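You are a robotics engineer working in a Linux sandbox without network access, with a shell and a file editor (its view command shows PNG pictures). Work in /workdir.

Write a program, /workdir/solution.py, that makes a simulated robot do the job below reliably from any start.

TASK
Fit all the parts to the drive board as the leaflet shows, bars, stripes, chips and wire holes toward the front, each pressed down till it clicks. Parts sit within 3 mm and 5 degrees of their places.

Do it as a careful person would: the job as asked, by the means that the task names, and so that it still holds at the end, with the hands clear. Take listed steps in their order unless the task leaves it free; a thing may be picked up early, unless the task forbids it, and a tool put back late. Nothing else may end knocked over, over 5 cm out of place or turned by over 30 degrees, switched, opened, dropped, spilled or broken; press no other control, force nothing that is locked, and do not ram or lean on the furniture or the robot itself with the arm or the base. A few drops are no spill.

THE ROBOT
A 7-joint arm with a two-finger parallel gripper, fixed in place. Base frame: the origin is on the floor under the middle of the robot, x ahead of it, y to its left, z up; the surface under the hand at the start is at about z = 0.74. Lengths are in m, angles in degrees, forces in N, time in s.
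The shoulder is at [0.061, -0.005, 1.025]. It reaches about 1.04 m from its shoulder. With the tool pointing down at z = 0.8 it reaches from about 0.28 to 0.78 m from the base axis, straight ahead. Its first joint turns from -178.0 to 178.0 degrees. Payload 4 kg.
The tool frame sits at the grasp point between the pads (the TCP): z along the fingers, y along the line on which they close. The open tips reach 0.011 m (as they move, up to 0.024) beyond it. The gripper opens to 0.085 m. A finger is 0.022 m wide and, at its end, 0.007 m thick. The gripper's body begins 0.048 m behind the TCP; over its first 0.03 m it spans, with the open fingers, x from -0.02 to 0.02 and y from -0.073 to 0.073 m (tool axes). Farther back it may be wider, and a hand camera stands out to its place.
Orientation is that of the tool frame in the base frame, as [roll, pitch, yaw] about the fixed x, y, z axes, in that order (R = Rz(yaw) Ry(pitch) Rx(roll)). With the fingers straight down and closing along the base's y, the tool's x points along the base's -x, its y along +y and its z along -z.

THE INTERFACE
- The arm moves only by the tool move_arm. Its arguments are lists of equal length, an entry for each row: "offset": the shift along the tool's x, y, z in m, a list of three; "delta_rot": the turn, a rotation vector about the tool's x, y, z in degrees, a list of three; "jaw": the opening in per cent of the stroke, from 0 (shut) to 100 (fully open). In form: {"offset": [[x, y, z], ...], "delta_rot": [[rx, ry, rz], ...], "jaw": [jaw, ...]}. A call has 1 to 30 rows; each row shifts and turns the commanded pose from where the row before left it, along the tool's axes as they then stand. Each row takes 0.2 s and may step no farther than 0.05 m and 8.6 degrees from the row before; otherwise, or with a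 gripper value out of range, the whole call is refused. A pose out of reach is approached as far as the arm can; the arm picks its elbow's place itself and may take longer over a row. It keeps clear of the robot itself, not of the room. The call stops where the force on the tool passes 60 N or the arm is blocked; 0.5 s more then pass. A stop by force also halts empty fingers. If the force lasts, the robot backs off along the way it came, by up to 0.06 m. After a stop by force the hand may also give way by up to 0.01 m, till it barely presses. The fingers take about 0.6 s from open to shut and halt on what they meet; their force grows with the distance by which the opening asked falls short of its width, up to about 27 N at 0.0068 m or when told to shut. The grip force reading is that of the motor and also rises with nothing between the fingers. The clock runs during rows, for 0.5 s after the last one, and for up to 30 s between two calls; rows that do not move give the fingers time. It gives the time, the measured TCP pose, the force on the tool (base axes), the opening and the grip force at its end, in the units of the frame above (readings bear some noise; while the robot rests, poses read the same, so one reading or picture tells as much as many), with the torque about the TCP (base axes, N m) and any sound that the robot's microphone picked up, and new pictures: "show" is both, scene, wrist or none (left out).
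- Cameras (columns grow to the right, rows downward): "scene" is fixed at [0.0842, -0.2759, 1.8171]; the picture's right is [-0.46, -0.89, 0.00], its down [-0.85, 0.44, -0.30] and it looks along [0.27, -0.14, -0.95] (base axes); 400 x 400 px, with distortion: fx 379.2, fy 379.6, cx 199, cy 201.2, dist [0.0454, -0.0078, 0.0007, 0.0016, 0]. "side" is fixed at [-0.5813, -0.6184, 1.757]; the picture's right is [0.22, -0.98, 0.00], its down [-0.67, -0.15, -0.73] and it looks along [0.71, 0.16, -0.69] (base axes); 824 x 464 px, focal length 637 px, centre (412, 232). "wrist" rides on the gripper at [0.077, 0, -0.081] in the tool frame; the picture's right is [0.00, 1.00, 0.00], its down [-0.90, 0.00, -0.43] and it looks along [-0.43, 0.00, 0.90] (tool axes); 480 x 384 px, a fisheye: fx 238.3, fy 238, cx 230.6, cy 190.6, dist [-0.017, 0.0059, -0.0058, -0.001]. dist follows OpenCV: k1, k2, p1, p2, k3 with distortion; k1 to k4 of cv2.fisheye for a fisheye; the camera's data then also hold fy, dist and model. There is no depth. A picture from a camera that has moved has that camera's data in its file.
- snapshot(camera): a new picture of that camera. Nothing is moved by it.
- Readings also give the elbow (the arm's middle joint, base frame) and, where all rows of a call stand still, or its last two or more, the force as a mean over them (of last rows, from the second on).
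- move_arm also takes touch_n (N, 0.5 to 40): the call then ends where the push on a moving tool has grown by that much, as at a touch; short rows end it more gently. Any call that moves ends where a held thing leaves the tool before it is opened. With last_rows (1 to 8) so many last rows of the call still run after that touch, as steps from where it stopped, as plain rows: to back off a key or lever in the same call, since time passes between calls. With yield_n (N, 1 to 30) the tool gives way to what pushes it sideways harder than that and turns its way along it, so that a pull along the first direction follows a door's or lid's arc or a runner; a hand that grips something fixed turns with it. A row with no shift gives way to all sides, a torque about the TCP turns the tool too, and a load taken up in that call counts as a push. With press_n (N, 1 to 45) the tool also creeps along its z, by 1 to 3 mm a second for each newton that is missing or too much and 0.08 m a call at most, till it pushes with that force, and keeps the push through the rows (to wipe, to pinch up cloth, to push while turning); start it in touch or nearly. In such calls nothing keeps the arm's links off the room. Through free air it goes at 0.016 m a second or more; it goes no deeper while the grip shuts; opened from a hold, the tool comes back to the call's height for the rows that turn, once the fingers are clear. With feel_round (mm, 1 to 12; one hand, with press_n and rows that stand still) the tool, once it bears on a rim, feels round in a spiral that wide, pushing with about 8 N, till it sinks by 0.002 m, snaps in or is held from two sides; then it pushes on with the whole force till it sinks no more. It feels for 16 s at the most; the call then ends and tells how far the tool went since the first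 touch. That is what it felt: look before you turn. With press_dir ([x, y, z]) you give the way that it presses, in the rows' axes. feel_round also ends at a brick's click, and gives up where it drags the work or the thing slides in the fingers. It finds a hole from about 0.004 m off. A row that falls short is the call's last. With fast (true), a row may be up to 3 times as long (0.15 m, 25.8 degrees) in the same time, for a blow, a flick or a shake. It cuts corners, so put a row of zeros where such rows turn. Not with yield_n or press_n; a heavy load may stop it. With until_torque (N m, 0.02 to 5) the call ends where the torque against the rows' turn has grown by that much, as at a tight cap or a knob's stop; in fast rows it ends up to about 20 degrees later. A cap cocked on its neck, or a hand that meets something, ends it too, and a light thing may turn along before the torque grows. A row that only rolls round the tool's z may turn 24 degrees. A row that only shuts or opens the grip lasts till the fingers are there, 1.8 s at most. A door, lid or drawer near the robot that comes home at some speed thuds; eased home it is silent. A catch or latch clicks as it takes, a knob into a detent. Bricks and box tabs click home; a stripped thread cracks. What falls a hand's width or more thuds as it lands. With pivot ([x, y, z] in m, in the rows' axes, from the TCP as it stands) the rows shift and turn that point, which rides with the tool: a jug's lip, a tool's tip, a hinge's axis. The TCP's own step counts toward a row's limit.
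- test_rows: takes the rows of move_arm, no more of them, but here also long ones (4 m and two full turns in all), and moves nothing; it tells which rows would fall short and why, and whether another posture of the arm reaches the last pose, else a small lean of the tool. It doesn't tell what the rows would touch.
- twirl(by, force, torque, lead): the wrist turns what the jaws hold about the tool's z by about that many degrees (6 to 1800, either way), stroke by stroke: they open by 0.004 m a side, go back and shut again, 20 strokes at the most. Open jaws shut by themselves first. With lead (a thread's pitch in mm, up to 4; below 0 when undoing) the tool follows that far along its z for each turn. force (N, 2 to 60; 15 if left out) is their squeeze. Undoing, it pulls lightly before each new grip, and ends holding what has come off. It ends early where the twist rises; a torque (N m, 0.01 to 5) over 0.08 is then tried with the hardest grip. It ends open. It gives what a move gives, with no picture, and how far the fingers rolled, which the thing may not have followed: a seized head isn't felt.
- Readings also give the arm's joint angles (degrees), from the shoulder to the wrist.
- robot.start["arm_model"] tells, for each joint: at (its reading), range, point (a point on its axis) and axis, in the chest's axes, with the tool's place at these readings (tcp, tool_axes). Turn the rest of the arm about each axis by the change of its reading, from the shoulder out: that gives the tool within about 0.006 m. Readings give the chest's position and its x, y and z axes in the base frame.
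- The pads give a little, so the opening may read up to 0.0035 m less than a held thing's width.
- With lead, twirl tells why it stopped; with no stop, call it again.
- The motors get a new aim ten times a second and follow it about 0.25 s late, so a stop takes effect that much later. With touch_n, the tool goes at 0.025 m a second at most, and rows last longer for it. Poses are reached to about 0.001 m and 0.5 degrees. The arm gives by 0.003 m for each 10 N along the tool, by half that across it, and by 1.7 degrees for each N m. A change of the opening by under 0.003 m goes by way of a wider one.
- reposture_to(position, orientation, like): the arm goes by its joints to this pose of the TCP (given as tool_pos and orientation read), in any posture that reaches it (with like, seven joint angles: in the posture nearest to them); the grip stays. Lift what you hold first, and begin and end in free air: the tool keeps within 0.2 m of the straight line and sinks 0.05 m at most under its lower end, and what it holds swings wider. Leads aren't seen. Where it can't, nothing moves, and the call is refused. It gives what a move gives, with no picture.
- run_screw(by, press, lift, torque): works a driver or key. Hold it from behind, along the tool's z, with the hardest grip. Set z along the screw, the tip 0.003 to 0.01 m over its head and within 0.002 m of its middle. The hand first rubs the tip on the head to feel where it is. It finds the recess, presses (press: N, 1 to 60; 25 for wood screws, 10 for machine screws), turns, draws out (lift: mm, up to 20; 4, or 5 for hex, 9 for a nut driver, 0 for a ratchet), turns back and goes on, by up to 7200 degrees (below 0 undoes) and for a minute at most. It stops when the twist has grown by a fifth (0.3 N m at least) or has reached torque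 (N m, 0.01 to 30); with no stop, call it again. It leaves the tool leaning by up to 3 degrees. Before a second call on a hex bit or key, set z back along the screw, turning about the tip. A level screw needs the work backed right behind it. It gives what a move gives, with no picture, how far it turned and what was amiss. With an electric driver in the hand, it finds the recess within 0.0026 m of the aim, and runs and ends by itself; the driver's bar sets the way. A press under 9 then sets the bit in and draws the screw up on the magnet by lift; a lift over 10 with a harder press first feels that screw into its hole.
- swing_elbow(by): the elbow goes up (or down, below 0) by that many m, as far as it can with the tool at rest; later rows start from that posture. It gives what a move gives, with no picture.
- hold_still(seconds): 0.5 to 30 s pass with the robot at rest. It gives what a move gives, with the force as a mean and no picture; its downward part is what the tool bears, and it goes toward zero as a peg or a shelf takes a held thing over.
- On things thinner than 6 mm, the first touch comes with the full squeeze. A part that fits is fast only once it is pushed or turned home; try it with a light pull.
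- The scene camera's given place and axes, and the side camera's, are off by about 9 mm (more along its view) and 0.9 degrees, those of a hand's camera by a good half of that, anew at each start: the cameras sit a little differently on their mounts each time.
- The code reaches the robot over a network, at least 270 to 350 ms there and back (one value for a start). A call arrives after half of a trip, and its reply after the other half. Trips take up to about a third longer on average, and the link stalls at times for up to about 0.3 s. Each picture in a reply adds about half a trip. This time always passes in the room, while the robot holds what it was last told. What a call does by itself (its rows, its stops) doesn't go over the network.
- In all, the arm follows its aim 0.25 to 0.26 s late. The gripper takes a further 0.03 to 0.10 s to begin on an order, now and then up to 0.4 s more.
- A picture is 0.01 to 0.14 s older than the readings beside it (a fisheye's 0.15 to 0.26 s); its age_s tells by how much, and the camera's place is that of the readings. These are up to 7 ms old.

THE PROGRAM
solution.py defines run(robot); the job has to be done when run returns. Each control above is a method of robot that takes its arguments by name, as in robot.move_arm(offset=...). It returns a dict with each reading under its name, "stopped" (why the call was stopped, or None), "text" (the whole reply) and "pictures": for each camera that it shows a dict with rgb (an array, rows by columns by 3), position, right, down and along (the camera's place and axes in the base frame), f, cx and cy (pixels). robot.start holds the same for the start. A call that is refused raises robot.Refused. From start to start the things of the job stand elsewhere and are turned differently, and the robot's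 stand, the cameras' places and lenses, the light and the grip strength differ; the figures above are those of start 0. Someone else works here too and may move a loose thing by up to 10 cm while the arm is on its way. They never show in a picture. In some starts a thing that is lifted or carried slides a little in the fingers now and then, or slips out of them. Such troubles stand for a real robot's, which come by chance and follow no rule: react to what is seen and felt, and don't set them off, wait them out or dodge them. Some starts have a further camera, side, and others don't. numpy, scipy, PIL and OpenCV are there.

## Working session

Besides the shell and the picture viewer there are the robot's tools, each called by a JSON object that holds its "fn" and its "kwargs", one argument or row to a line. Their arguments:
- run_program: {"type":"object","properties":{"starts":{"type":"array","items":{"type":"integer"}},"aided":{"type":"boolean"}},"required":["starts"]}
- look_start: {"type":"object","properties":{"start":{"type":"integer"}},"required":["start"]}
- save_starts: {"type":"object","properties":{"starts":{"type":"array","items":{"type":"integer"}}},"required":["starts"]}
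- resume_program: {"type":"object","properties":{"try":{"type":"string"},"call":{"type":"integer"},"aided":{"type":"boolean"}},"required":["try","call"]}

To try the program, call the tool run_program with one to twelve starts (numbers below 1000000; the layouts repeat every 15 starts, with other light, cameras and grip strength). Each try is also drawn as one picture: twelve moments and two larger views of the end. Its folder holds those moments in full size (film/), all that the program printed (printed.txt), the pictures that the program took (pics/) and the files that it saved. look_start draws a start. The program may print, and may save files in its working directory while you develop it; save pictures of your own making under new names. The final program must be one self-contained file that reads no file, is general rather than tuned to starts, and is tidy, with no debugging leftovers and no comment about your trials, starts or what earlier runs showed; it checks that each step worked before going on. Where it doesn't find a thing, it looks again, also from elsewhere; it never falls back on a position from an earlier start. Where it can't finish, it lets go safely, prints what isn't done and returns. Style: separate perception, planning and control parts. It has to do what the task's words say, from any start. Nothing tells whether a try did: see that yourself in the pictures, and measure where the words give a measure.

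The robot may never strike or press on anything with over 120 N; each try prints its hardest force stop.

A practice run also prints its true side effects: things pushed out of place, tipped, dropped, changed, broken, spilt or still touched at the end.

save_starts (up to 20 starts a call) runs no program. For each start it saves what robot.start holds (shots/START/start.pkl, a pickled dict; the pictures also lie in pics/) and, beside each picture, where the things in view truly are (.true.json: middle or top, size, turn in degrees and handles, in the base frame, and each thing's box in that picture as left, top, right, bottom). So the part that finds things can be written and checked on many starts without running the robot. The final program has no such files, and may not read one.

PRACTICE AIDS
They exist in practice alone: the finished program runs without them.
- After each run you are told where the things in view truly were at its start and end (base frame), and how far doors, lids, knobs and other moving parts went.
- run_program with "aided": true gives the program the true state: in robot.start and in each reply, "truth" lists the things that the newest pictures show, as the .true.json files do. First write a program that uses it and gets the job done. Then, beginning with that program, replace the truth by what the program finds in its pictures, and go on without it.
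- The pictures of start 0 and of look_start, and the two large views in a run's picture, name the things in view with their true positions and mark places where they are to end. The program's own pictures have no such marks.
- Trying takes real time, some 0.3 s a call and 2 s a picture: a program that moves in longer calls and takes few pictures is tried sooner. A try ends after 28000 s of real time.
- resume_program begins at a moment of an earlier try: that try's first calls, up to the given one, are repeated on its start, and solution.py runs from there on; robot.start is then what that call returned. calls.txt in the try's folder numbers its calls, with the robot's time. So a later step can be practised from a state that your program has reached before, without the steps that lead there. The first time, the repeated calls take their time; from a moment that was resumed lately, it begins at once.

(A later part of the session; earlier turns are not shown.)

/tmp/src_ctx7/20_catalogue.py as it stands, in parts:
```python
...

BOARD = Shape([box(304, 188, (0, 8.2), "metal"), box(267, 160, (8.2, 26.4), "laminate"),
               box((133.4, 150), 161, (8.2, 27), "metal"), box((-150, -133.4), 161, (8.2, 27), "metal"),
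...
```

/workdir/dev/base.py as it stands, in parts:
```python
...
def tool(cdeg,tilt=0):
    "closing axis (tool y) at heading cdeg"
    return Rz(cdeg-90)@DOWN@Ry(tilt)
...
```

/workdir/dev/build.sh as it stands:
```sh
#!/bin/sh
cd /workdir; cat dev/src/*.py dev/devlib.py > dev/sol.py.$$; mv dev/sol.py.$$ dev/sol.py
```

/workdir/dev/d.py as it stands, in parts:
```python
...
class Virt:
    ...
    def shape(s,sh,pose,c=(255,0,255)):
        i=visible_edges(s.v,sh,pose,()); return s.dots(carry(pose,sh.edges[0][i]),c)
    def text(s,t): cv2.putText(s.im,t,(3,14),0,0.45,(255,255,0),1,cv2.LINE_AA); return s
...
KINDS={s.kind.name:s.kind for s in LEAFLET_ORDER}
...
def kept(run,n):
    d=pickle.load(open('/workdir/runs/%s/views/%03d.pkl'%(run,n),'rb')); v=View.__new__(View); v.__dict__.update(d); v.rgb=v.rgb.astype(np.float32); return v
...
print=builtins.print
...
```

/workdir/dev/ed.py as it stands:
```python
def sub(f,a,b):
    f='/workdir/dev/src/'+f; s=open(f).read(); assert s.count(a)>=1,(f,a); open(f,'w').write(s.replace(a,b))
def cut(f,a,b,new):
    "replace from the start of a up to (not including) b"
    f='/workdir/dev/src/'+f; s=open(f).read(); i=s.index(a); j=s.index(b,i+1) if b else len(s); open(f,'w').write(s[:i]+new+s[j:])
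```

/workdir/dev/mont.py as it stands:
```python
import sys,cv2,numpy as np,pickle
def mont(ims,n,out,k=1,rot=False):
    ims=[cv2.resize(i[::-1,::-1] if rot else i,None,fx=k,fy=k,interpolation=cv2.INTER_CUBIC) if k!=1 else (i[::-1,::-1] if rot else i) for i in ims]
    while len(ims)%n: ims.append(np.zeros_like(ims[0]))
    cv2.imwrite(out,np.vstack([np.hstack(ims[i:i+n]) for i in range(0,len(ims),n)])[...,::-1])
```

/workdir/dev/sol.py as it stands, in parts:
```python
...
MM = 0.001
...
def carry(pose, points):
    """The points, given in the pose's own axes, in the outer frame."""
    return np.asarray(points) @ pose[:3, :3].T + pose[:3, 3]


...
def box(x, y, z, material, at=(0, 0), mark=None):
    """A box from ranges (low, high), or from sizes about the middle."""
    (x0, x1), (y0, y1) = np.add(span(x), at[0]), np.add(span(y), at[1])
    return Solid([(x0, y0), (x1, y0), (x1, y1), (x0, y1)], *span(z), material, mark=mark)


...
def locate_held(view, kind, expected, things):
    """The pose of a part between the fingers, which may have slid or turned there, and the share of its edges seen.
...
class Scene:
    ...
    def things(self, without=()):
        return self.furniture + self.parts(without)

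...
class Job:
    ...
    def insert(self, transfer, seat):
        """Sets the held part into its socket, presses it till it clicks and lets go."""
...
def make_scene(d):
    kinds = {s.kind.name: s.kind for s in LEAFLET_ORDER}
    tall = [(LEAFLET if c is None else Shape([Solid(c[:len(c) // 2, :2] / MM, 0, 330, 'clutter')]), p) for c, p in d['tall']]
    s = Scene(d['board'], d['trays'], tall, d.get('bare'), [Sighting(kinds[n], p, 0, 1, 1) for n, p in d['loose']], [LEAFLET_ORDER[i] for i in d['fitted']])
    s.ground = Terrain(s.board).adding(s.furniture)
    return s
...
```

```bash
cd /workdir; python3 - <<'E'
import sys; sys.path.insert(0,'dev')
from ed import *
sub('20_catalogue.py','box(304, 188, (0, 8.2), "metal")','box(316, 190, (0, 8.2), "metal")')
E
awk '/===== 1 /,/===== 2 /' runs/018_start27/trace.txt | cut -c1-150 | grep -v "held0" | grep -v " see " | head -120
```

```text
 241.3 c126 v23 ===== 1 film capacitor cpu 79 rss 277
 257.9 c135 v25 plan film capacitor x w32 lean -0>0 gaps 6.0 6.0 cost 8.5 
 271.7 c144 v26 grasp False [-0.2 -0.  -0.3][ 0.1  0.1 -0. ] [-1.4  0.   0.6]
 273.3 c145 v26 closed 32.1 32.0 [ 0.7 -0.   1.5] 34.5
 276.2 c147 v26 lifted 32.1 [ 0.   0.  -0.4] []
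 283.2 c152 v27 held 0.62 [0.1 1.7 0.1][ 0.  -0.3 -0.1]
 289.2 c155 v27 put True [ 0.2 -0.1 -0.2] [ 0.2 -0.2  0.6]
 307.9 c167 v29 plan film capacitor x w32 lean 60>-30 gaps 6.0 2.5 cost 4.7 FINAL
 323.7 c176 v30 grasp False [ 0.5 -0.5  0.2][ 0.1 -0.  -0.1] [-0.1  0.5  0.8]
 325.4 c177 v30 closed 32.3 32.0 [-0.  -0.  -0.1] 35.0
 328.3 c179 v30 lifted 32.3 [-0.1 -0.2  0.1] []
 337.5 c184 v31 held 0.72 [-0.9 -0.8  0.1][-0.   6.6  0. ]
 337.5 c184 v31 board seen [ 0.1 -0.2  0.4][ 0.2  0.  -0.1]
 343.1 c187 v31 down True [ 0.4 -0.4  7.6][ 0.2  0.1 -0.1] [ 1.1 -0.8  0.7] False
 354.7 c188 v31 pressed 3: it sank and bears again, or is h [4.7 0.  1.4] [0.7 0.8 8.9] False ['the tool went since the first touch: [0.004, 0.0007, -
 356.1 c189 v31 press [581.9  27.9 810. ] [-2.1 -0.5 15.6] False
 358.6 c191 v31 press [581.8  27.9 810. ] [-1.4  0.8 21.9] False
 361.1 c193 v31 press [581.8  28.  809.9] [-1.5 -0.6 21.9] False
 363.6 c195 v31 press [581.8  28.  809.9] [-1.7 -1.3 21.9] False
 376.7 c205 v31 left [ 1.2 -0.6 -0.8] False
 376.7 c205 v31 >> Setback: the film capacitor has not clicked.
 397.8 c217 v33 sound heard: snap
 402.9 c219 v33 sound heard: pop
 408.8 c223 v33 press [558.6  28.4 815.3] [-1.4 -0.4  8.6] False
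 408.8 c223 v33 home [ 0.8 -0.6 -6.7] [-1.4 -0.4  8.6] False
 444.7 c243 v37 plan film capacitor x w32 lean 62>-30 gaps 6.0 2.5 cost 7.0 FINAL
 463.6 c252 v38 grasp False [ 0.  -0.7  0.6][ 0.  -0.  -0.3] [-0.4  0.3 -0.2]
 465.3 c253 v38 closed 32.2 32.0 [-0.3 -0.   0.1] 34.8
 468.1 c255 v38 lifted 32.2 [-0.1 -0.1 -0.3] []
 476.7 c260 v39 held 0.71 [ 0.2 -1.   0.1][-0.  -0.2  0.1]
 476.7 c260 v39 board seen [ 0.4 -0.1  0.8][ 0.2 -0.  -0.2]
 481.8 c263 v39 down False [0.3 0.  0.7][ 0.2 -0.2 -0.2] [ 0.3 -0.6  0.5] False
 499.2 c264 v39 pressed  [ 3.5  0.3 -0.1] [-0.1 -0.2  7.8] False ['the tool went since the first touch: [0.0029, 0.0004, 0.0]']
 500.7 c265 v39 press [584.7  28.2 800.8] [-1.6  2.2 17.9] False
 503.2 c267 v39 press [585.1  28.  800.7] [-1.6  1.7 22. ] False
 505.7 c269 v39 press [585.3  27.9 800.6] [-1.1  1.4 21.5] False
 508.2 c271 v39 press [585.3  27.9 800.7] [-0.2  0.2 21.9] False
 520.5 c280 v39 left [ 0.  -0.2  0.1] False
 520.5 c280 v39 >> Setback: the film capacitor has not clicked.
 547.8 c296 v41 press [561.3  29.1 825.8] [-0.8 -0.  14.7] False
 547.8 c296 v41 home [3.5 0.1 3.8] [-0.8 -0.  14.7] False
 588.9 c321 v45 plan film capacitor y w15 lean -26>-0 gaps 6.0 6.0 cost 1.2 FINAL
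 607.4 c330 v46 grasp False [0.  1.  0.5][-0.   0.1 -0.4] [-0.5 -0.5 -0.8]
 609.1 c331 v46 closed 15.5 15.0 [ 0.1 -0.   0.2] 34.9
 612.0 c333 v46 lifted 15.5 [-0.  -0.1 -0.3] []
 621.4 c338 v47 held 0.53 [-0.7  0.2  0.1][ 0.  -0.2 -0. ]
 621.4 c338 v47 board seen [-0.1  1.1  0.1][ 0.  -0.1 -0. ]
 627.9 c341 v47 down False [-0.   1.2  0.9][ 0.   0.  -0.2] [ 0.3  0.  -0.2] False
 645.4 c342 v47 pressed  [4.3 1.  0.2] [-0.5 -0.   7.8] False ['the tool went since the first touch: [0.0039, -0.0001, 0.0]']
 646.8 c343 v47 press [562.2  30.4 803.9] [-3.7  1.4 19. ] False
 649.3 c345 v47 press [562.2  30.3 803.9] [-2.9  1.3 22.1] False
 651.8 c347 v47 press [562.3  30.3 803.9] [-1.8  0.9 21.5] False
 654.3 c349 v47 press [562.4  30.3 803.9] [-2.3  0.6 22.1] False
 668.6 c359 v47 left [ 0.1 -0.2 -0.6] False
 668.6 c359 v47 >> Setback: the film capacitor has not clicked.
 695.6 c375 v49 press [561.6  28.8 818.9] [-3.4  0.3 14.7] False
 698.1 c377 v49 press [562.4  28.8 818.3] [-2.  -0.4 21. ] False
 700.6 c379 v49 press [562.6  28.8 818.2] [-0.7  0.1 20.7] False
 700.6 c379 v49 home [ 4.8 -0.2 -3.8] [-0.7  0.1 20.7] False
 746.0 c408 v54 plan film capacitor y w15 lean 22>-8 gaps 6.0 6.0 cost 1.2 FINAL
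 767.9 c418 v55 grasp False [-0.2 -0.6  2. ][-0.1 -0.1 -0.2] [-0.4  0.   0.5]
 769.5 c419 v55 closed 15.2 15.0 [0.2 0.  0.1] 34.8
 772.5 c421 v55 lifted 15.2 [ 0.1 -0.1 -0.1] []
 785.1 c427 v56 held 0.72 [ 0.2 -0.1  0.1][ 0.   0.7 -0.1]
 785.1 c427 v56 board seen [-0.4  0.2  0.2][-0.  -0.  -0.1]
 790.1 c430 v56 down False [ 0.6 -0.6  1. ][-0.1 -0.  -0.3] [0.6 0.5 0.1] False
 807.5 c431 v56 pressed  [ 1.9 -4.5 -0.6] [-0.1  0.   7.8] False ['the tool went since the first touch: [0.0005, -0.0034, 0.0]']
 809.0 c432 v56 press [559.3  27.5 806.9] [-1.   0.7 19. ] False
 821.5 c441 v56 left [0.1 0.9 0.1] False
 821.5 c441 v56 >> Setback: the film capacitor has not clicked.
 837.7 c450 v58 plan film capacitor y w15 lean 1>0 gaps 6.0 6.0 cost 0.6 FINAL
 851.7 c459 v59 grasp False [ 0.1 -0.8 -1.8][ 0.   0.3 -0.1] [ 0.5 -0.2  0.1]
 853.4 c460 v59 closed 15.3 15.0 [-0.1 -0.1  0.2] 34.9
 856.3 c462 v59 lifted 15.3 [ 0.1 -0.1 -0.1] []
 866.8 c467 v60 held 0.69 [ 0.5 -0.3  0.2][ 0. -0.  0.]
 866.8 c467 v60 board seen [-0.3  0.3  0.1][-0.  -0.  -0.1]
 872.6 c470 v60 down False [-1.5 -1.4  0.1][ 0.2 -0.1  0.2] [-0.2  0.2  0.2] False
 890.1 c471 v60 pressed  [ 1.8  0.1 -0.6] [-0.3 -0.   7.8] False ['the tool went since the first touch: [0.0028, 0.0012, 0.0]']
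 891.5 c472 v60 press [560.   29.  805.8] [-3.9  2.2 18.7] False
 894.0 c474 v60 press [559.9  28.8 805.8] [-3.9  1.4 21.9] False
 896.6 c476 v60 press [560.1  28.8 805.8] [-2.4  0.3 21.9] False
 899.1 c478 v60 press [560.   28.7 805.8] [-0.4  0.2 21.3] False
 912.4 c488 v60 left [-0.2 -0.8 -0.1] False
 912.4 c488 v60 >> Setback: the film capacitor has not clicked.
 928.4 c497 v62 plan film capacitor y w15 lean -46>45 gaps 6.0 6.0 cost 6.7 
 936.9 c502 v63 >> Setback: the film capacitor lies otherwise than it seemed.
 965.3 c518 v65 press [559.4  29.3 816.9] [-3.2  0.1 14.1] False
 967.9 c520 v65 press [559.9  29.5 816.7] [-2.9 -0.8 21.1] False
 970.4 c522 v65 press [560.1  29.6 816.8] [-1.8 -0.4 21.3] False
 972.9 c524 v65 press [560.2  29.5 816.8] [-1.2  0.6 21.6] False
 972.9 c524 v65 home [ 2.4  0.5 -5.2] [-1.2  0.6 21.6] False
1020.9 c553 v70 plan film capacitor y w15 lean -13>8 gaps 6.0 6.0 cost 0.9 FINAL
1029.2 c558 v71 >> Setback: the film capacitor lies otherwise than it seemed.
1071.3 c580 v76 plan film capacitor y w15 lean 11>15 gaps 6.0 6.0 cost 1.0 FINAL
1085.5 c589 v77 grasp False [-0.3  0.8 -0.8][-0.3  0.   0.4] [ 0.4 -0.3 -0.4]
1087.2 c590 v77 closed 15.0 15.0 [ 0.1 -0.1 -0. ] 34.2
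1090.1 c592 v77 lifted 15.0 [-0.   0.  -0.1] []
1099.1 c597 v78 held 0.49 [-1.9  1.   0. ][ 0.   0.1 -0. ]
1099.1 c597 v78 board seen [-0.6  0.4  0.1][ 0. -0.  0.]
1104.9 c600 v78 down False [-0.3 -0.1  0.6][-0.2  0.3 -0.1] [-0.4  0.4  2.3] False
1122.1 c601 v78 pressed  [2.8 0.7 0.3] [-0.4  0.   7.9] False ['the tool went since the first touch: [0.003, 0.0006, 0.0]']
1123.6 c602 v78 press [561.2  34.7 808.7] [-3.6  2.2 18. ] False
1126.1 c604 v78 press [561.4  34.6 808.6] [-4.1  1.9 22.4] False
1128.6 c606 v78 press [561.3  34.6 808.6] [-1.6  0.9 22.3] False
1131.1 c608 v78 press [561.5  34.6 808.6] [-2.5  0.1 22.2] False
1144.6 c618 v78 left [ 0.2  0.1 -1. ] False
1144.6 c618 v78 >> Setback: the film capacitor has not clicked.
1157.0 c627 v80 plan film capacitor y w15 lean -25>-0 gaps 6.0 6.0 cost 0.8 FINAL
1166.5 c632 v81 >> Setback: the film capacitor lies otherwise than it seemed.
1195.6 c648 v83 press [562.4  28.  825.7] [-0.5 -1.4 14.2] False
1195.6 c648 v83 home [ 4.6 -1.   3.7] [-0.5 -1.4 14.2] False
1224.8 c666 v85 plan film capacitor y w15 lean -0>0 gaps 6.0 6.0 cost 0.6 FINAL
1242.3 c675 v86 grasp False [-0.2 -0.6  0.3][ 0.1 -0.2 -0.1] [-0.5  0.8  1.1]
1244.0 c676 v86 closed 15.1 15.0 [-0.  -0.1 -0.1] 34.6
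1247.0 c678 v86 lifted 15.1 [ 0.1  0.1 -0.2] []
1252.8 c683 v87 held 0.73 [-0.1 -0.1  0.2][-0.   0.5 -0. ]
1252.8 c683 v87 board seen [-0.2  0.2  0.3][-0.1 -0.  -0.1]
1257.8 c686 v87 down False [-0.6  0.4 -0.1][ 0.3 -0.1 -0. ] [-0.7 -0.2 -0.4] False
1275.3 c687 v87 pressed  [ 3.3  0.9 -0.3] [-0.3  0.   7.9] False ['the tool went since the first touch: [0.0034, 0.0006, 0.0]']
1276.7 c688 v87 press [561.3  29.8 804.2] [-4.2  1.8 18.9] False
```

```bash
cd /workdir/dev; export OMP_NUM_THREADS=1; cat > v3.py <<'E'
from d import *
# crops round a board point
run=sys.argv[1]; at=np.array(eval(sys.argv[2]))*MM; half=float(sys.argv[3])*MM; ns=eval(sys.argv[4]); size=int(sys.argv[5]) if len(sys.argv)>5 else 210
ims=[]
for n in ns:
    v=kept(run,n); ims.append(Virt(v,carry(v.scene['board'],at),half,size).text('v%d'%n).im)
mont(ims,1260//size,'/workdir/v/a.png'); print(len(ims))
E
python3 v3.py 018_start27 '(62,0,42)' 34 '[31,32,33,34,35,36,37,38,39,40,41,42,43,44,45,46,47,48]' 2>&1 | tail -1; awk '/===== 1 /,/===== 2 /' ../runs/018_start27/trace.txt | grep " see " | sed -n 7,22p | cut -c1-150
```

```text
18
 386.9 c212 v32 see film capacitor 1 at [63. -1. 42.] tilt 1 col 0.86 edge 0.79 top 466 front inf moved [-4.3 -0.9 -2.8][-0.5 -3.2  0. ]
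 395.4 c216 v33 see film capacitor 2 at [63. -1. 42.] tilt 0 col 0.75 edge 0.72 top 1001 front inf moved [0. 0. 0.][ 0.   0.4 -0.2]
 418.9 c230 v34 see film capacitor 1 at [72. 21. 40.] tilt 67 col 0.84 edge 0.64 top 279 front inf moved [22.2 -8.9 -1.9][ 58.7 -41.7  68.6]
 426.6 c234 v35 see film capacitor 2 at [72. 21. 38.] tilt 90 col 0.72 edge 0.73 top 30 front inf moved [-0.5  0.3 -2.4][22.5  2.8 -8. ]
 433.1 c238 v36 see film capacitor 3 at [72. 21. 38.] tilt 90 col 0.72 edge 0.71 top 144 front inf moved [ 0.  -0.  -0.1][-0.1 -0.5  0.3]
 444.7 c243 v37 see film capacitor 4 at [79. 21. 38.] tilt 90 col 0.75 edge 0.62 top 406 front inf moved [-0.1 -7.1  0.1][-170.4   10.9   56.5]
 456.5 c248 v38 see film capacitor 5 at [79. 21. 38.] tilt 90 col 0.73 edge 0.65 top 297 front inf moved [-0.2 -0.   0.1][-0.1 -0.1 -0. ]
 528.4 c285 v40 see film capacitor 1 at [62.  3. 48.] tilt 179 col 0.84 edge 0.71 top 370 front inf moved [-0.7 -1.3  4.5][178.6   0.1  -0.3]
 535.9 c289 v41 see film capacitor 2 at [62.  3. 43.] tilt 1 col 0.81 edge 0.60 top 342 front inf moved [ 0.2  0.9 -5.2][-179.1    0.2    1.7]
 566.8 c309 v42 see film capacitor 1 at [64. 14. 39.] tilt 26 col 0.95 edge 0.81 top 477 front inf moved [11.4 -2.7 -3.8][-10.6  23.4 -41.3]
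 575.3 c313 v43 see film capacitor 2 at [63. 14. 40.] tilt 26 col 0.82 edge 0.73 top 58 front inf moved [-0.   1.   1.4][ 1.8  0.1 -0.2]
 581.3 c317 v44 see film capacitor 3 at [63. 14. 41.] tilt 26 col 0.79 edge 0.68 top 243 front inf moved [-0.1  0.   0.4][ 0.1 -0.1 -0.1]
 588.9 c321 v45 see film capacitor 4 at [63. 14. 41.] tilt 26 col 0.81 edge 0.68 top 1345 front inf moved [-0.1 -0.2 -0.1][-0.7  0.1  0.3]
 600.4 c326 v46 see film capacitor 5 at [64. 14. 41.] tilt 27 col 0.75 edge 0.67 top 911 front inf moved [-0.3 -0.1  0. ][-0.   0.8 -0.3]
 674.8 c364 v48 see film capacitor 1 at [60.  0. 41.] tilt 2 col 0.85 edge 0.69 top 648 front inf moved [-0.1  0.6 -1.4][ 1.5 -1.2  0. ]
 683.1 c368 v49 see film capacitor 2 at [61.  0. 43.] tilt 1 col 0.82 edge 0.70 top 1240 front inf moved [ 0.  -0.9  1.3][-0.9  0.5 -0.1]
```

View /workdir/v/a.png

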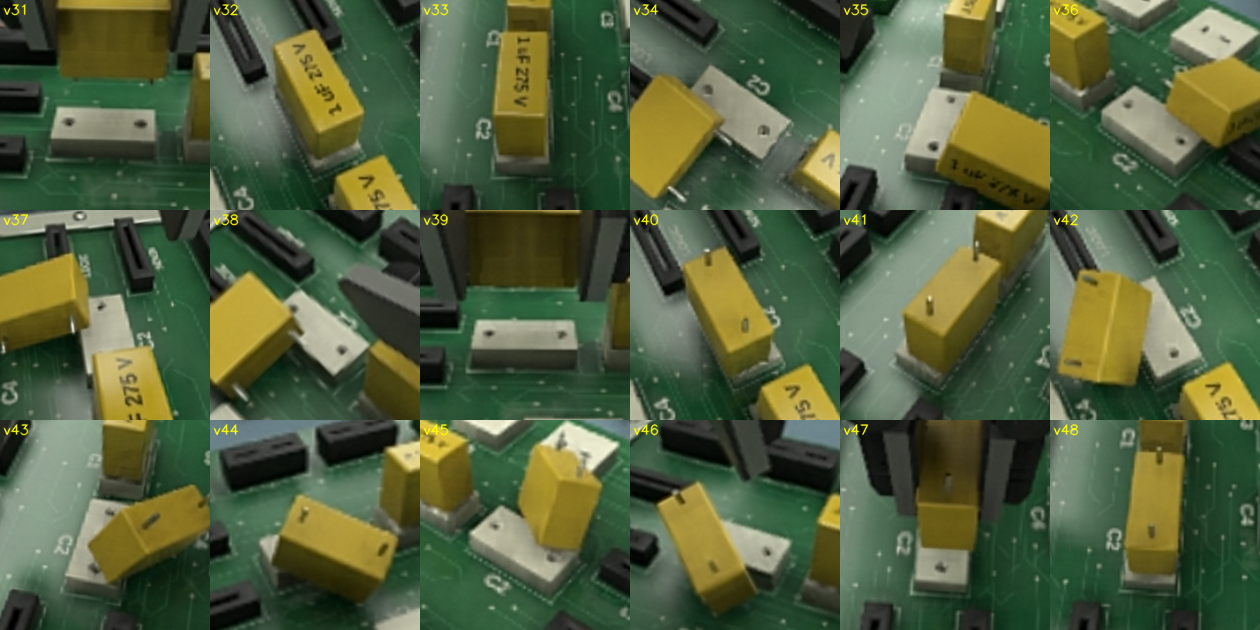

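```bash
cd /workdir; grep -E "^(18[5-9]|19[0-9]|20[0-9]|21[0-9]|22[0-4]) " runs/018_start27/replies.txt | sed -E 's/wrist_torque[^|]*\|//; s/joint angles[^|]*\|?//; s/gripper_force[^|]*\|//; s/.offset.: //; s/.delta_rot.: [0-9]+, .jaw.: [0-9]+//' | cut -c1-250 | sed -n '3,6p;12,40p'
```

```text
187 move_arm {8, , 'touch_n': 4} t: 343.1 | tool_pos: [0.5772, 0.0275, 0.8164] | orientation: [-179.5, 36.7, 0.3] | force: [1.1, -0.8, 0.7] |  grip_width: 0.0323 |   stopped in row 5: the force on the tool changed by as much as was asked; the command
188 move_arm {3, , 'press_n': 18, 'press_dir': [0.5974637382650578, 0.006200261168948992, 0.8018719587438994], 'feel_round': 3} t: 354.7 | tool_pos: [0.5815, 0.0279, 0.8102] | orientation: [-179.6, 39.4, 0.3] | force: [-0.2, -0.7, 1.1] | mean force: 
189 move_arm {3, , 'press_n': 22, 'press_dir': [0.6347305132022676, 0.005394654217559115, 0.7727147425252471]} t: 356.1 | tool_pos: [0.5819, 0.0279, 0.81] | orientation: [-179.6, 39.9, 0.3] | force: [-2.2, 0.1, 21.5] | mean force: [-2.13, -0.5, 15.55
190 move_arm {1, } t: 357.2 | tool_pos: [0.5818, 0.0279, 0.81] | orientation: [-179.5, 39.8, 0.3] | force: [-2.3, 1.0, 20.3] |  grip_width: 0.0323 |  
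196 move_arm {1, } t: 364.7 | tool_pos: [0.5817, 0.028, 0.81] | orientation: [-179.7, 39.6, 0.3] | force: [-0.7, 0.2, 19.7] |  grip_width: 0.0323 |  
197 move_arm {2, } t: 365.9 | tool_pos: [0.5817, 0.028, 0.81] | orientation: [-179.6, 39.6, 0.3] | force: [-0.5, 0.1, 20.9] | mean force: [-0.61, -0.47, 20.47] |  grip_width: 0.0323 |  
198 move_arm {3, } t: 367.4 | tool_pos: [0.5817, 0.028, 0.81] | orientation: [-179.6, 39.5, 0.3] | force: [-1.7, 0.1, 5.6] |  grip_width: 0.0323 |  
199 move_arm {2, } t: 368.6 | tool_pos: [0.5817, 0.028, 0.81] | orientation: [-179.6, 39.5, 0.3] | force: [-1.8, 0.4, 5.2] | mean force: [-1.65, -0.22, 5.62] |  grip_width: 0.0323 |  
200 move_arm {1, } t: 369.6 | tool_pos: [0.5814, 0.028, 0.8102] | orientation: [-179.6, 39.2, 0.3] | force: [1.4, -0.7, 3.5] |  grip_width: 0.0323 |  
201 move_arm {2, } t: 370.9 | tool_pos: [0.5814, 0.028, 0.8102] | orientation: [-179.6, 39.2, 0.3] | force: [0.8, -0.4, 2.2] | mean force: [0.95, -0.23, 2.56] |  grip_width: 0.0323 |  
202 move_arm {1, } t: 372.0 | tool_pos: [0.5814, 0.0279, 0.8102] | orientation: [-179.5, 39.2, 0.3] | force: [1.6, 1.3, 0.7] |  grip_width: 0.0323 |  
203 move_arm {2, } t: 373.2 | tool_pos: [0.5814, 0.0279, 0.8102] | orientation: [-179.5, 39.2, 0.3] | force: [2.3, 2.8, 0.2] | mean force: [1.7, 1.86, 0.03] |  grip_width: 0.0323 |  
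204 move_arm {3, } t: 374.9 | tool_pos: [0.5806, 0.0272, 0.8101] | orientation: [-179.4, 39.2, 0.3] | force: [-0.7, 1.0, 0.5] | mean force: [0.32, 0.46, 0.12] |  grip_width: 0.0409 |  
205 move_arm {6, } t: 376.7 | tool_pos: [0.5794, 0.0273, 0.8306] | orientation: [-179.4, 39.2, 0.3] | force: [1.2, -0.6, -0.8] |  grip_width: 0.0409 |   out of reach, approached as far as the arm can: row 5 (row 5: joint 6 at its end (1 is at the sho
206 test_rows {15, } would fall short: row 1 (row 1: joint 6 at its end (1 is at the shoulder); short by 0.003 m and 0.0 degrees; another posture of the arm reaches the last pose)
207 test_rows {15, } would fall short: row 1 (row 1: joint 6 at its end (1 is at the shoulder); short by 0.003 m and 0.0 degrees; another posture of the arm reaches the last pose)
208 test_rows {17, } every row is in reach
209 move_arm {19, } t: 382.8 | tool_pos: [0.5548, 0.0156, 0.8432] | orientation: [-180.0, 0.1, 63.5] | force: [0.3, -0.3, 0.0] |  grip_width: 0.0409 |  
210 move_arm {2, } t: 384.0 | tool_pos: [0.5549, 0.0152, 0.8212] | orientation: [-180.0, 0.2, 63.5] | force: [-0.5, -0.6, 0.3] |  grip_width: 0.0409 |  
211 move_arm {3, } t: 385.9 | tool_pos: [0.5548, 0.0153, 0.8215] | orientation: [179.9, 0.1, 63.5] | force: [-0.6, 0.2, 0.2] | mean force: [-0.03, 0.06, 0.05] |  grip_width: 0.0855 |  
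212 move_arm {1, , 'show': 'wrist'} t: 386.9 | tool_pos: [0.5548, 0.0153, 0.8215] | orientation: [179.9, 0.1, 63.5] | force: [0.7, -0.1, -0.7] | mean force: [0.02, 0.02, 0.21] |  grip_width: 0.0855 |  
213 test_rows {14, } every row is in reach
214 move_arm {23, } t: 393.3 | tool_pos: [0.5535, 0.0358, 0.8269] | orientation: [180.0, 9.7, -86.9] | force: [0.1, -0.3, 0.2] |  grip_width: 0.0855 |  
215 move_arm {1, } t: 394.4 | tool_pos: [0.553, 0.0352, 0.821] | orientation: [-179.9, 9.8, -86.8] | force: [-0.7, 0.3, -0.6] |  grip_width: 0.0855 |  
216 move_arm {1, , 'show': 'wrist'} t: 395.4 | tool_pos: [0.5531, 0.0353, 0.8211] | orientation: [-179.9, 9.8, -86.8] | force: [-0.7, 0.6, 0.6] | mean force: [-0.03, -0.18, -0.09] |  grip_width: 0.0855 |  
217 move_arm {3, } t: 397.8 | tool_pos: [0.5534, 0.0353, 0.8212] | orientation: [-179.8, 9.8, -87.0] | force: [1.0, 0.1, 0.3] | mean force: [0.5, 0.17, 0.06] |  grip_width: 0.0154 |   heard: snap
218 test_rows {17, } every row is in reach
219 move_arm {19, } t: 402.9 | tool_pos: [0.5567, 0.0283, 0.8397] | orientation: [-180.0, -0.4, -0.2] | force: [0.5, 0.0, -0.6] |  grip_width: 0.0154 |   heard: pop
220 move_arm {1, } t: 404.0 | tool_pos: [0.5565, 0.0283, 0.8399] | orientation: [-180.0, -0.4, 0.3] | force: [0.0, -0.1, 0.2] | mean force: [0.09, 0.26, 0.12] |  grip_width: 0.0154 |  
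221 move_arm {3, , 'touch_n': 4} t: 405.4 | tool_pos: [0.5583, 0.0293, 0.832] | orientation: [180.0, 0.3, 0.3] | force: [0.8, 0.3, 0.3] |  grip_width: 0.0154 |  
222 move_arm {7, , 'touch_n': 4} t: 407.4 | tool_pos: [0.5578, 0.0291, 0.8269] | orientation: [180.0, 0.2, -0.2] | force: [-0.8, -0.1, 1.2] |  grip_width: 0.0154 |   stopped in row 6: the force on the tool changed by as much as was asked; the command
223 move_arm {3, , 'press_n': 22, 'press_dir': [0.00482330420293734, 0.00040512107530624826, 0.999988285738128]} t: 408.8 | tool_pos: [0.5586, 0.0284, 0.8153] | orientation: [-179.9, 0.1, -0.2] | force: [-1.2, 0.6, 0.6] | mean force: [-1.35, -0.38, 8
224 move_arm {2, } t: 409.8 | tool_pos: [0.5578, 0.0285, 0.8142] | orientation: [180.0, 0.2, -0.2] | force: [0.6, -0.6, -0.2] | mean force: [0.0, -0.2, 0.34] |  grip_width: 0.0 |   stopped in row 1: the held thing left the tool; the commanded pose is
```

```bash
cd /workdir; awk '/===== 3 /,/===== 4 /' runs/018_start16/trace.txt | cut -c1-145 | grep -v "held0" | head -70
```

```text
 319.9 c167 v29 ===== 3 blue fuse cpu 89 rss 279
 328.8 c172 v30 see blue fuse 1 at [-423. -175.    4.] tilt 90 flat col 0.81 edge 0.64 top 2715 front inf moved [ 0.6  0.1 -0.3][-0.   0.   1.4]
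 336.3 c176 v31 see blue fuse 2 at [-423. -174.    4.] tilt 90 flat col 0.82 edge 0.70 top 5311 front inf moved [-0.  -0.3  0.1][ 0.  -0.  -0.7]
 336.3 c176 v31 plan blue fuse x w28 lean 0>-0 gaps 6.0 6.0 cost 9.5 
 344.9 c181 v32 see blue fuse 3 at [-423. -174.    4.] tilt 90 flat col 0.81 edge 0.69 top 7232 front inf moved [-0. -0. -0.][-0.   0.  -0.1]
 351.8 c185 v32 grasp False [ 0.1 -0.  -0.6][-0.1 -0.1 -0.1] [-0.5 -0.9 -0.3]
 353.6 c186 v32 closed 28.9 28.0 [ 0.2 -0.3  0.4] 43.0
 356.5 c188 v32 lifted 28.9 [ 0.2 -0.2 -0.1] []
 363.5 c193 v33 held 0.73 [-0.6  1.1  0.2][0.  0.5 0.1]
 368.6 c196 v33 put True [0.  0.  0.4] [ 0.6 -0.3  0.2]
 379.4 c204 v34 see blue fuse 1 at [-287. -194.    4.] tilt 90 flat col 0.85 edge 0.80 top 2753 front inf moved [-0.   0.4 -0.4][ 0.  -0.1  0.3]
 386.8 c208 v35 see blue fuse 2 at [-287. -194.    4.] tilt 90 flat col 0.81 edge 0.77 top 5464 front inf moved [-0.1  0.1  0.2][-0.   0.   0.1]
 386.8 c208 v35 plan blue fuse x w28 lean -45>45 gaps 6.0 2.5 cost 5.6 FINAL
 395.9 c213 v36 see blue fuse 3 at [-287. -194.    4.] tilt 90 flat col 0.77 edge 0.75 top 6256 front inf moved [ 0.  -0.  -0.1][ 0.  -0.  -0.2]
 402.4 c217 v36 grasp False [ 0.1  0.9 -0.6][-0.1  0.3  0.2] [-0.3 -0.1  0.3]
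 404.0 c218 v36 closed 28.6 28.0 [-0.1 -0.1 -0.3] 43.0
 406.9 c220 v36 lifted 28.6 [ 0.1  0.1 -0. ] []
 416.1 c225 v37 held 0.73 [ 2.7 -0.6 -0.1][ 0.  12.  -0.1]
 416.1 c225 v37 board seen [-0.1  0.4  0.6][ 0.2 -0.1  0.1]
 421.3 c228 v37 down True [-0.3 -0.5 11.8][-0.1  0.1 -0.3] [0.4 0.3 0.7] False
 426.4 c229 v37 pressed 3: it sank and bears again, or is h [-2.1  4.1  0.9] [-0.4  0.5  7.7] False ['the tool went since the first touch: [-0.00
 427.9 c230 v37 press [ 361.3 -387.3  804.2] [-3.5  4.9 16.2] False
 430.4 c232 v37 press [ 361.1 -387.4  804. ] [-3.7  4.7 22.2] False
 432.8 c234 v37 press [ 361.  -387.2  804. ] [-3.3  2.8 21.9] False
 435.3 c236 v37 press [ 361.  -387.1  803.9] [-1.9  1.6 21.5] False
 448.5 c246 v37 left [ 0.1 -0.5 -0.5] False
 448.5 c246 v37 >> Setback: the blue fuse has not clicked.
 456.6 c251 v38 see blue fuse 1 at [ 55. -86.  39.] tilt 66 col 0.42 edge 0.20 top 1307 front inf moved [-14.6  19.2  -6.1][ 33.5 -60.5 -43.6]
 456.6 c251 v38 unwind [ -21.    47.5   52.6   94.9  137.4  -59.7 -144.5] every row is in reach
 481.4 c259 v39 see blue fuse 1 at [ 53. -56.  17.] tilt 78 col 0.00 edge 0.00 top 194 front inf moved [  8.1  -0.6 -28.4][ 80.1 -19.4 -48.2]
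 488.2 c263 v40 see blue fuse 1 at [ 67. -80.  38.] tilt 81 col 0.55 edge 0.17 top 404 front inf moved [-19.1   6.4  -7.5][ 74.9 -46.5 -59.9]
 495.2 c267 v41 see blue fuse 1 at [ 44. -87.  42.] tilt 75 col 0.45 edge 0.24 top 362 front inf moved [-8.3 27.5 -3.3][-69.3  37.2  57.2]
 502.2 c271 v42 see blue fuse 1 at [ 64. -89.  30.] tilt 77 col 0.54 edge 0.25 top 146 front inf moved [-22.9  14.7 -15.6][ 75.4 -37.1 -65. ]
 502.2 c271 v42 plan blue fuse y w8 lean -2>0 gaps 6.0 6.0 cost 0.6 FINAL
 512.2 c276 v43 see blue fuse 1 at [ 64. -55.  18.] tilt 90 col 0.00 edge 0.00 top 34 front inf moved [  0.5  -9.3 -26.7][-46.8 -76.2  30.6]
 512.2 c276 v43 >> Setback: the blue fuse lies otherwise than it seemed.
 518.8 c281 v44 see blue fuse 1 at [ 56. -55.  13.] tilt 29 col 0.00 edge 0.00 top 185 front inf moved [  6.3  -3.8 -32.2][ 24.4 -18.1 -14.3]
 526.4 c285 v45 see blue fuse 1 at [ 60. -93.  29.] tilt 74 col 0.52 edge 0.28 top 575 front inf moved [-23.5  20.  -16.4][ 70.7 -41.1 -67.6]
 533.5 c289 v46 see blue fuse 1 at [ 37. -92.  27.] tilt 49 col 0.61 edge 0.20 top 695 front inf moved [ -6.7  36.  -18. ][ 38.2 -32.4 -28. ]
 540.4 c293 v47 see blue fuse 1 at [ 60. -90.  29.] tilt 96 col 0.38 edge 0.27 top 853 front inf moved [-21.4  17.8 -15.8][-75.8 -61.   41.7]
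 547.6 c297 v48 see blue fuse 1 at [ 27. -86.  48.] tilt 111 col 0.56 edge 0.16 top 320 front inf moved [ 4.5 38.7  2.5][110.3 -22.   16.9]
 547.6 c297 v48 plan blue fuse y w8 lean -2>0 gaps 6.0 6.0 cost 0.6 FINAL
 555.4 c302 v49 see blue fuse 1 at [ 58. -51.  15.] tilt 80 col 0.00 edge 0.00 top 0 front inf moved [  7.5  -7.7 -30.5][-52.4 -61.   45.3]
 555.4 c302 v49 >> Setback: the blue fuse lies otherwise than it seemed.
 562.2 c307 v50 see blue fuse 1 at [ 58. -54.  17.] tilt 78 col 0.00 edge 0.00 top 14 front inf moved [  6.2  -5.8 -28.4][-33.8 -71.8  52.7]
 568.9 c311 v51 see blue fuse 1 at [ 67. -75.  43.] tilt 87 col 0.52 edge 0.33 top 258 front inf moved [-16.1   3.   -1.9][-26.   85.1  26.7]
 575.9 c315 v52 see blue fuse 1 at [ 56. -52.  19.] tilt 91 col 0.00 edge 0.09 top 54 front inf moved [  8.3  -6.1 -26. ][-73.2  52.9 -16.2]
 582.6 c319 v53 see blue fuse 1 at [ 67. -76.  39.] tilt 80 col 0.37 edge 0.17 top 60 front inf moved [-16.6   3.3  -5.7][-39.6  72.7  34.7]
 589.6 c323 v54 see blue fuse 1 at [ 59. -55.  13.] tilt 86 col 0.00 edge 0.00 top 61 front inf moved [  4.1  -6.  -32.3][-49.7 -70.2 -30.6]
 589.6 c323 v54 plan blue fuse y w8 lean -2>0 gaps 6.0 6.0 cost 0.6 FINAL
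 600.7 c328 v55 see blue fuse 1 at [ 62. -57.  14.] tilt 50 col 0.00 edge 0.00 top 98 front inf moved [  0.2  -6.5 -31.1][-17.9  47.5  -1.5]
 600.7 c328 v55 >> Setback: the blue fuse lies otherwise than it seemed.
 607.4 c333 v56 see blue fuse 1 at [ 59. -53.  15.] tilt 74 col 0.00 edge 0.00 top 48 front inf moved [  5.6  -6.5 -29.9][-39.4 -63.5  47.1]
 615.0 c337 v57 see blue fuse 1 at [ 61. -89.  29.] tilt 79 col 0.46 edge 0.22 top 722 front inf moved [-21.6  16.8 -16. ][-61.8 -55.3  63.4]
 622.0 c341 v58 see blue fuse 1 at [ 38. -83.  40.] tilt 41 col 0.09 edge 0.26 top 581 front inf moved [-0.6 29.  -5.7][41.6 11.3 20. ]
 628.9 c345 v59 see blue fuse 1 at [ 66. -83.  41.] tilt 73 col 0.47 edge 0.27 top 909 front inf moved [-20.1   9.3  -4. ][ 52.4 -56.7 -53.6]
 635.9 c349 v60 see blue fuse 1 at [ 38. -80.  33.] tilt 49 col 0.45 edge 0.37 top 345 front inf moved [  1.3  27.2 -12. ][-52.6  11.   80.8]
 635.9 c349 v60 plan blue fuse y w8 lean -2>0 gaps 6.0 6.0 cost 0.6 FINAL
 643.4 c354 v61 see blue fuse 1 at [ 66. -64.  12.] tilt 54 col 0.00 edge 0.00 top 65 front inf moved [ -7.3  -4.  -33. ][11.4 56.  36.4]
 643.4 c354 v61 >> Setback: the blue fuse lies otherwise than it seemed.
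 650.0 c359 v62 see blue fuse 1 at [ 61. -54.  18.] tilt 82 col 0.00 edge 0.00 top 0 front inf moved [  4.   -7.9 -27.2][-33.3 -76.5  48.9]
 657.6 c363 v63 see blue fuse 1 at [ 60. -90.  30.] tilt 56 col 0.44 edge 0.28 top 1205 front inf moved [-21.8  18.3 -15.4][ 45.  -37.8 -46.7]
 664.5 c367 v64 see blue fuse 1 at [ 28. -82.  40.] tilt 34 col 0.53 edge 0.20 top 773 front inf moved [ 7.2 35.2 -5.5][  1.2  34.8 -14. ]
 671.5 c371 v65 see blue fuse 1 at [ 64. -85.  38.] tilt 86 col 0.60 edge 0.16 top 626 front inf moved [-19.9  11.9  -7.5][ 66.6 -64.5 -58.5]
 678.4 c375 v66 see blue fuse 1 at [ 39. -76.  37.] tilt 51 col 0.43 edge 0.27 top 543 front inf moved [ 3.3 23.1 -8. ][-29.9 -42.4 -51.4]
 678.4 c375 v66 plan blue fuse y w8 lean -2>0 gaps 6.0 6.0 cost 0.6 FINAL
 686.1 c380 v67 see blue fuse 1 at [ 59. -56.  11.] tilt 58 col 0.00 edge 0.00 top 0 front inf moved [  3.8  -4.9 -33.9][ 51.3 -28.3   4.6]
 686.1 c380 v67 >> Setback: the blue fuse lies otherwise than it seemed.
 692.6 c385 v68 see blue fuse 1 at [ 60. -72.   7.] tilt 72 col 0.00 edge 0.00 top 0 front inf moved [ -8.3   5.2 -37.7][73.6  2.7 -7.5]
 700.3 c389 v69 see blue fuse 1 at [ 61. -93.  28.] tilt 68 col 0.54 edge 0.26 top 733 front inf moved [-23.7  19.8 -16.7][ 62.4 -42.5 -69.6]
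```

```bash
cd /workdir/dev; export OMP_NUM_THREADS=1; python3 - <<'E' 2>&1 | tail -3
from d import *
ims=[]
k=KINDS['blue fuse']
v=kept('018_start16',36); p=[b for a,b in v.scene['loose'] if a=='blue fuse'][0]
ims.append(Virt(v,carry(p,k.shape.middle),.045,315).shape(k.shape,p).text('v36').im)
v=kept('018_start16',37); p=v.tool@v.scene['load'][1]
ims.append(Virt(v,carry(p,k.shape.middle),.03,315).text('v37').im)
q,_=locate_held(v,k,p,make_scene(v.scene).things())
ims.append(Virt(v,carry(p,k.shape.middle),.03,315).shape(k.shape,p,(255,255,0)).shape(k.shape,q).text('v37').im)
for n in (38,39,40,41,43):
    v=kept('018_start16',n); ims.append(Virt(v,carry(v.scene['board'],(.055,-.075,.035)),.06,315).text('v%d'%n).im)
mont(ims,4,'/workdir/v/a.png')
E
grep -E "^(22[6-9]|23[0-1]|24[4-9]) " ../runs/018_start16/replies.txt | sed -E 's/joint angles[^|]*\|?//; s/gripper_force[^|]*\|//; s/.offset.: //; s/.delta_rot.: [0-9]+, .jaw.: [0-9]+//;s/.press_dir.: [^]]*]//' | cut -c1-380
```

```text
held0 0.52 [-0.469 -0.656 -0.027][-0.004  0.152 -0.029]
held 0.73 [ 2.716 -0.644 -0.056][ 0.    12.008 -0.051]
226 move_arm {2, , 'touch_n': 4} t: 418.3 | tool_pos: [0.3633, -0.3913, 0.8239] | orientation: [-179.5, -33.1, -45.0] | force: [0.2, 0.4, 0.1] | wrist_torque: [-0.01, 0.02, -0.01] | grip_width: 0.0286 |  
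227 move_arm {2, , 'touch_n': 4} t: 419.5 | tool_pos: [0.3633, -0.3905, 0.818] | orientation: [-179.4, -33.2, -45.1] | force: [0.7, 0.7, 0.1] | wrist_torque: [0.03, 0.0, -0.02] | grip_width: 0.0286 |  
228 move_arm {10, , 'touch_n': 4} t: 421.3 | tool_pos: [0.3631, -0.3918, 0.8159] | orientation: [180.0, -33.2, -45.2] | force: [0.4, 0.3, 0.7] | wrist_torque: [-0.05, 0.0, 0.0] | grip_width: 0.0286 |   stopped in row 5: the force on the tool changed by as much as was asked; the commanded pose now lies on the row's line, as far along as the tool got
229 move_arm {3, , 'press_n': 18, , 'feel_round': 3} t: 426.4 | tool_pos: [0.3613, -0.3872, 0.805] | orientation: [179.5, -35.2, -44.9] | force: [-0.8, 0.7, 1.9] | mean force: [-0.39, 0.54, 7.67] | wrist_torque: [-0.04, 0.0, -0.01] | grip_width: 0.0286 |   the tool went since the first touch: [-0.0017, 0.0047, -0.0105] | stopped in row 3: it sank and bears again, or is held fro
230 move_arm {3, , 'press_n': 22, } t: 427.9 | tool_pos: [0.3613, -0.3873, 0.8042] | orientation: [179.6, -36.4, -45.0] | force: [-4.4, 6.9, 22.5] | mean force: [-3.55, 4.92, 16.22] | wrist_torque: [-0.21, -0.16, 0.0] | grip_width: 0.0286 |  
231 move_arm {1, } t: 428.9 | tool_pos: [0.3611, -0.3874, 0.8041] | orientation: [179.6, -36.5, -45.0] | force: [-4.3, 5.3, 20.5] | wrist_torque: [-0.27, -0.2, 0.06] | grip_width: 0.0286 |  
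244 move_arm {2, } t: 444.9 | tool_pos: [0.359, -0.3839, 0.8048] | orientation: [179.5, -35.2, -44.9] | force: [-0.1, 0.0, -0.6] | mean force: [0.08, 0.07, -0.05] | wrist_torque: [0.0, 0.03, 0.03] | grip_width: 0.0286 |  
245 move_arm {3, } t: 446.5 | tool_pos: [0.359, -0.3839, 0.8048] | orientation: [179.5, -35.2, -44.9] | force: [-0.1, -0.4, -0.7] | mean force: [0.21, -0.01, 0.08] | wrist_torque: [0.0, 0.02, -0.02] | grip_width: 0.0364 |  
246 move_arm {6, } t: 448.5 | tool_pos: [0.3589, -0.3841, 0.8353] | orientation: [179.5, -35.2, -44.9] | force: [0.1, -0.5, -0.5] | wrist_torque: [-0.03, -0.01, 0.05] | grip_width: 0.0364 |  
247 test_rows {10, } every row is in reach
248 move_arm {10, } t: 452.6 | tool_pos: [0.3665, -0.3889, 0.8435] | orientation: [179.9, 0.1, -51.8] | force: [0.0, -0.7, 0.1] | wrist_torque: [0.02, -0.01, 0.01] | grip_width: 0.0364 |  
249 move_arm {1, } t: 453.6 | tool_pos: [0.3666, -0.3888, 0.8338] | orientation: [180.0, 0.0, -51.8] | force: [-0.2, 0.8, 0.6] | wrist_torque: [0.03, -0.03, 0.01] | grip_width: 0.0364 |  
```

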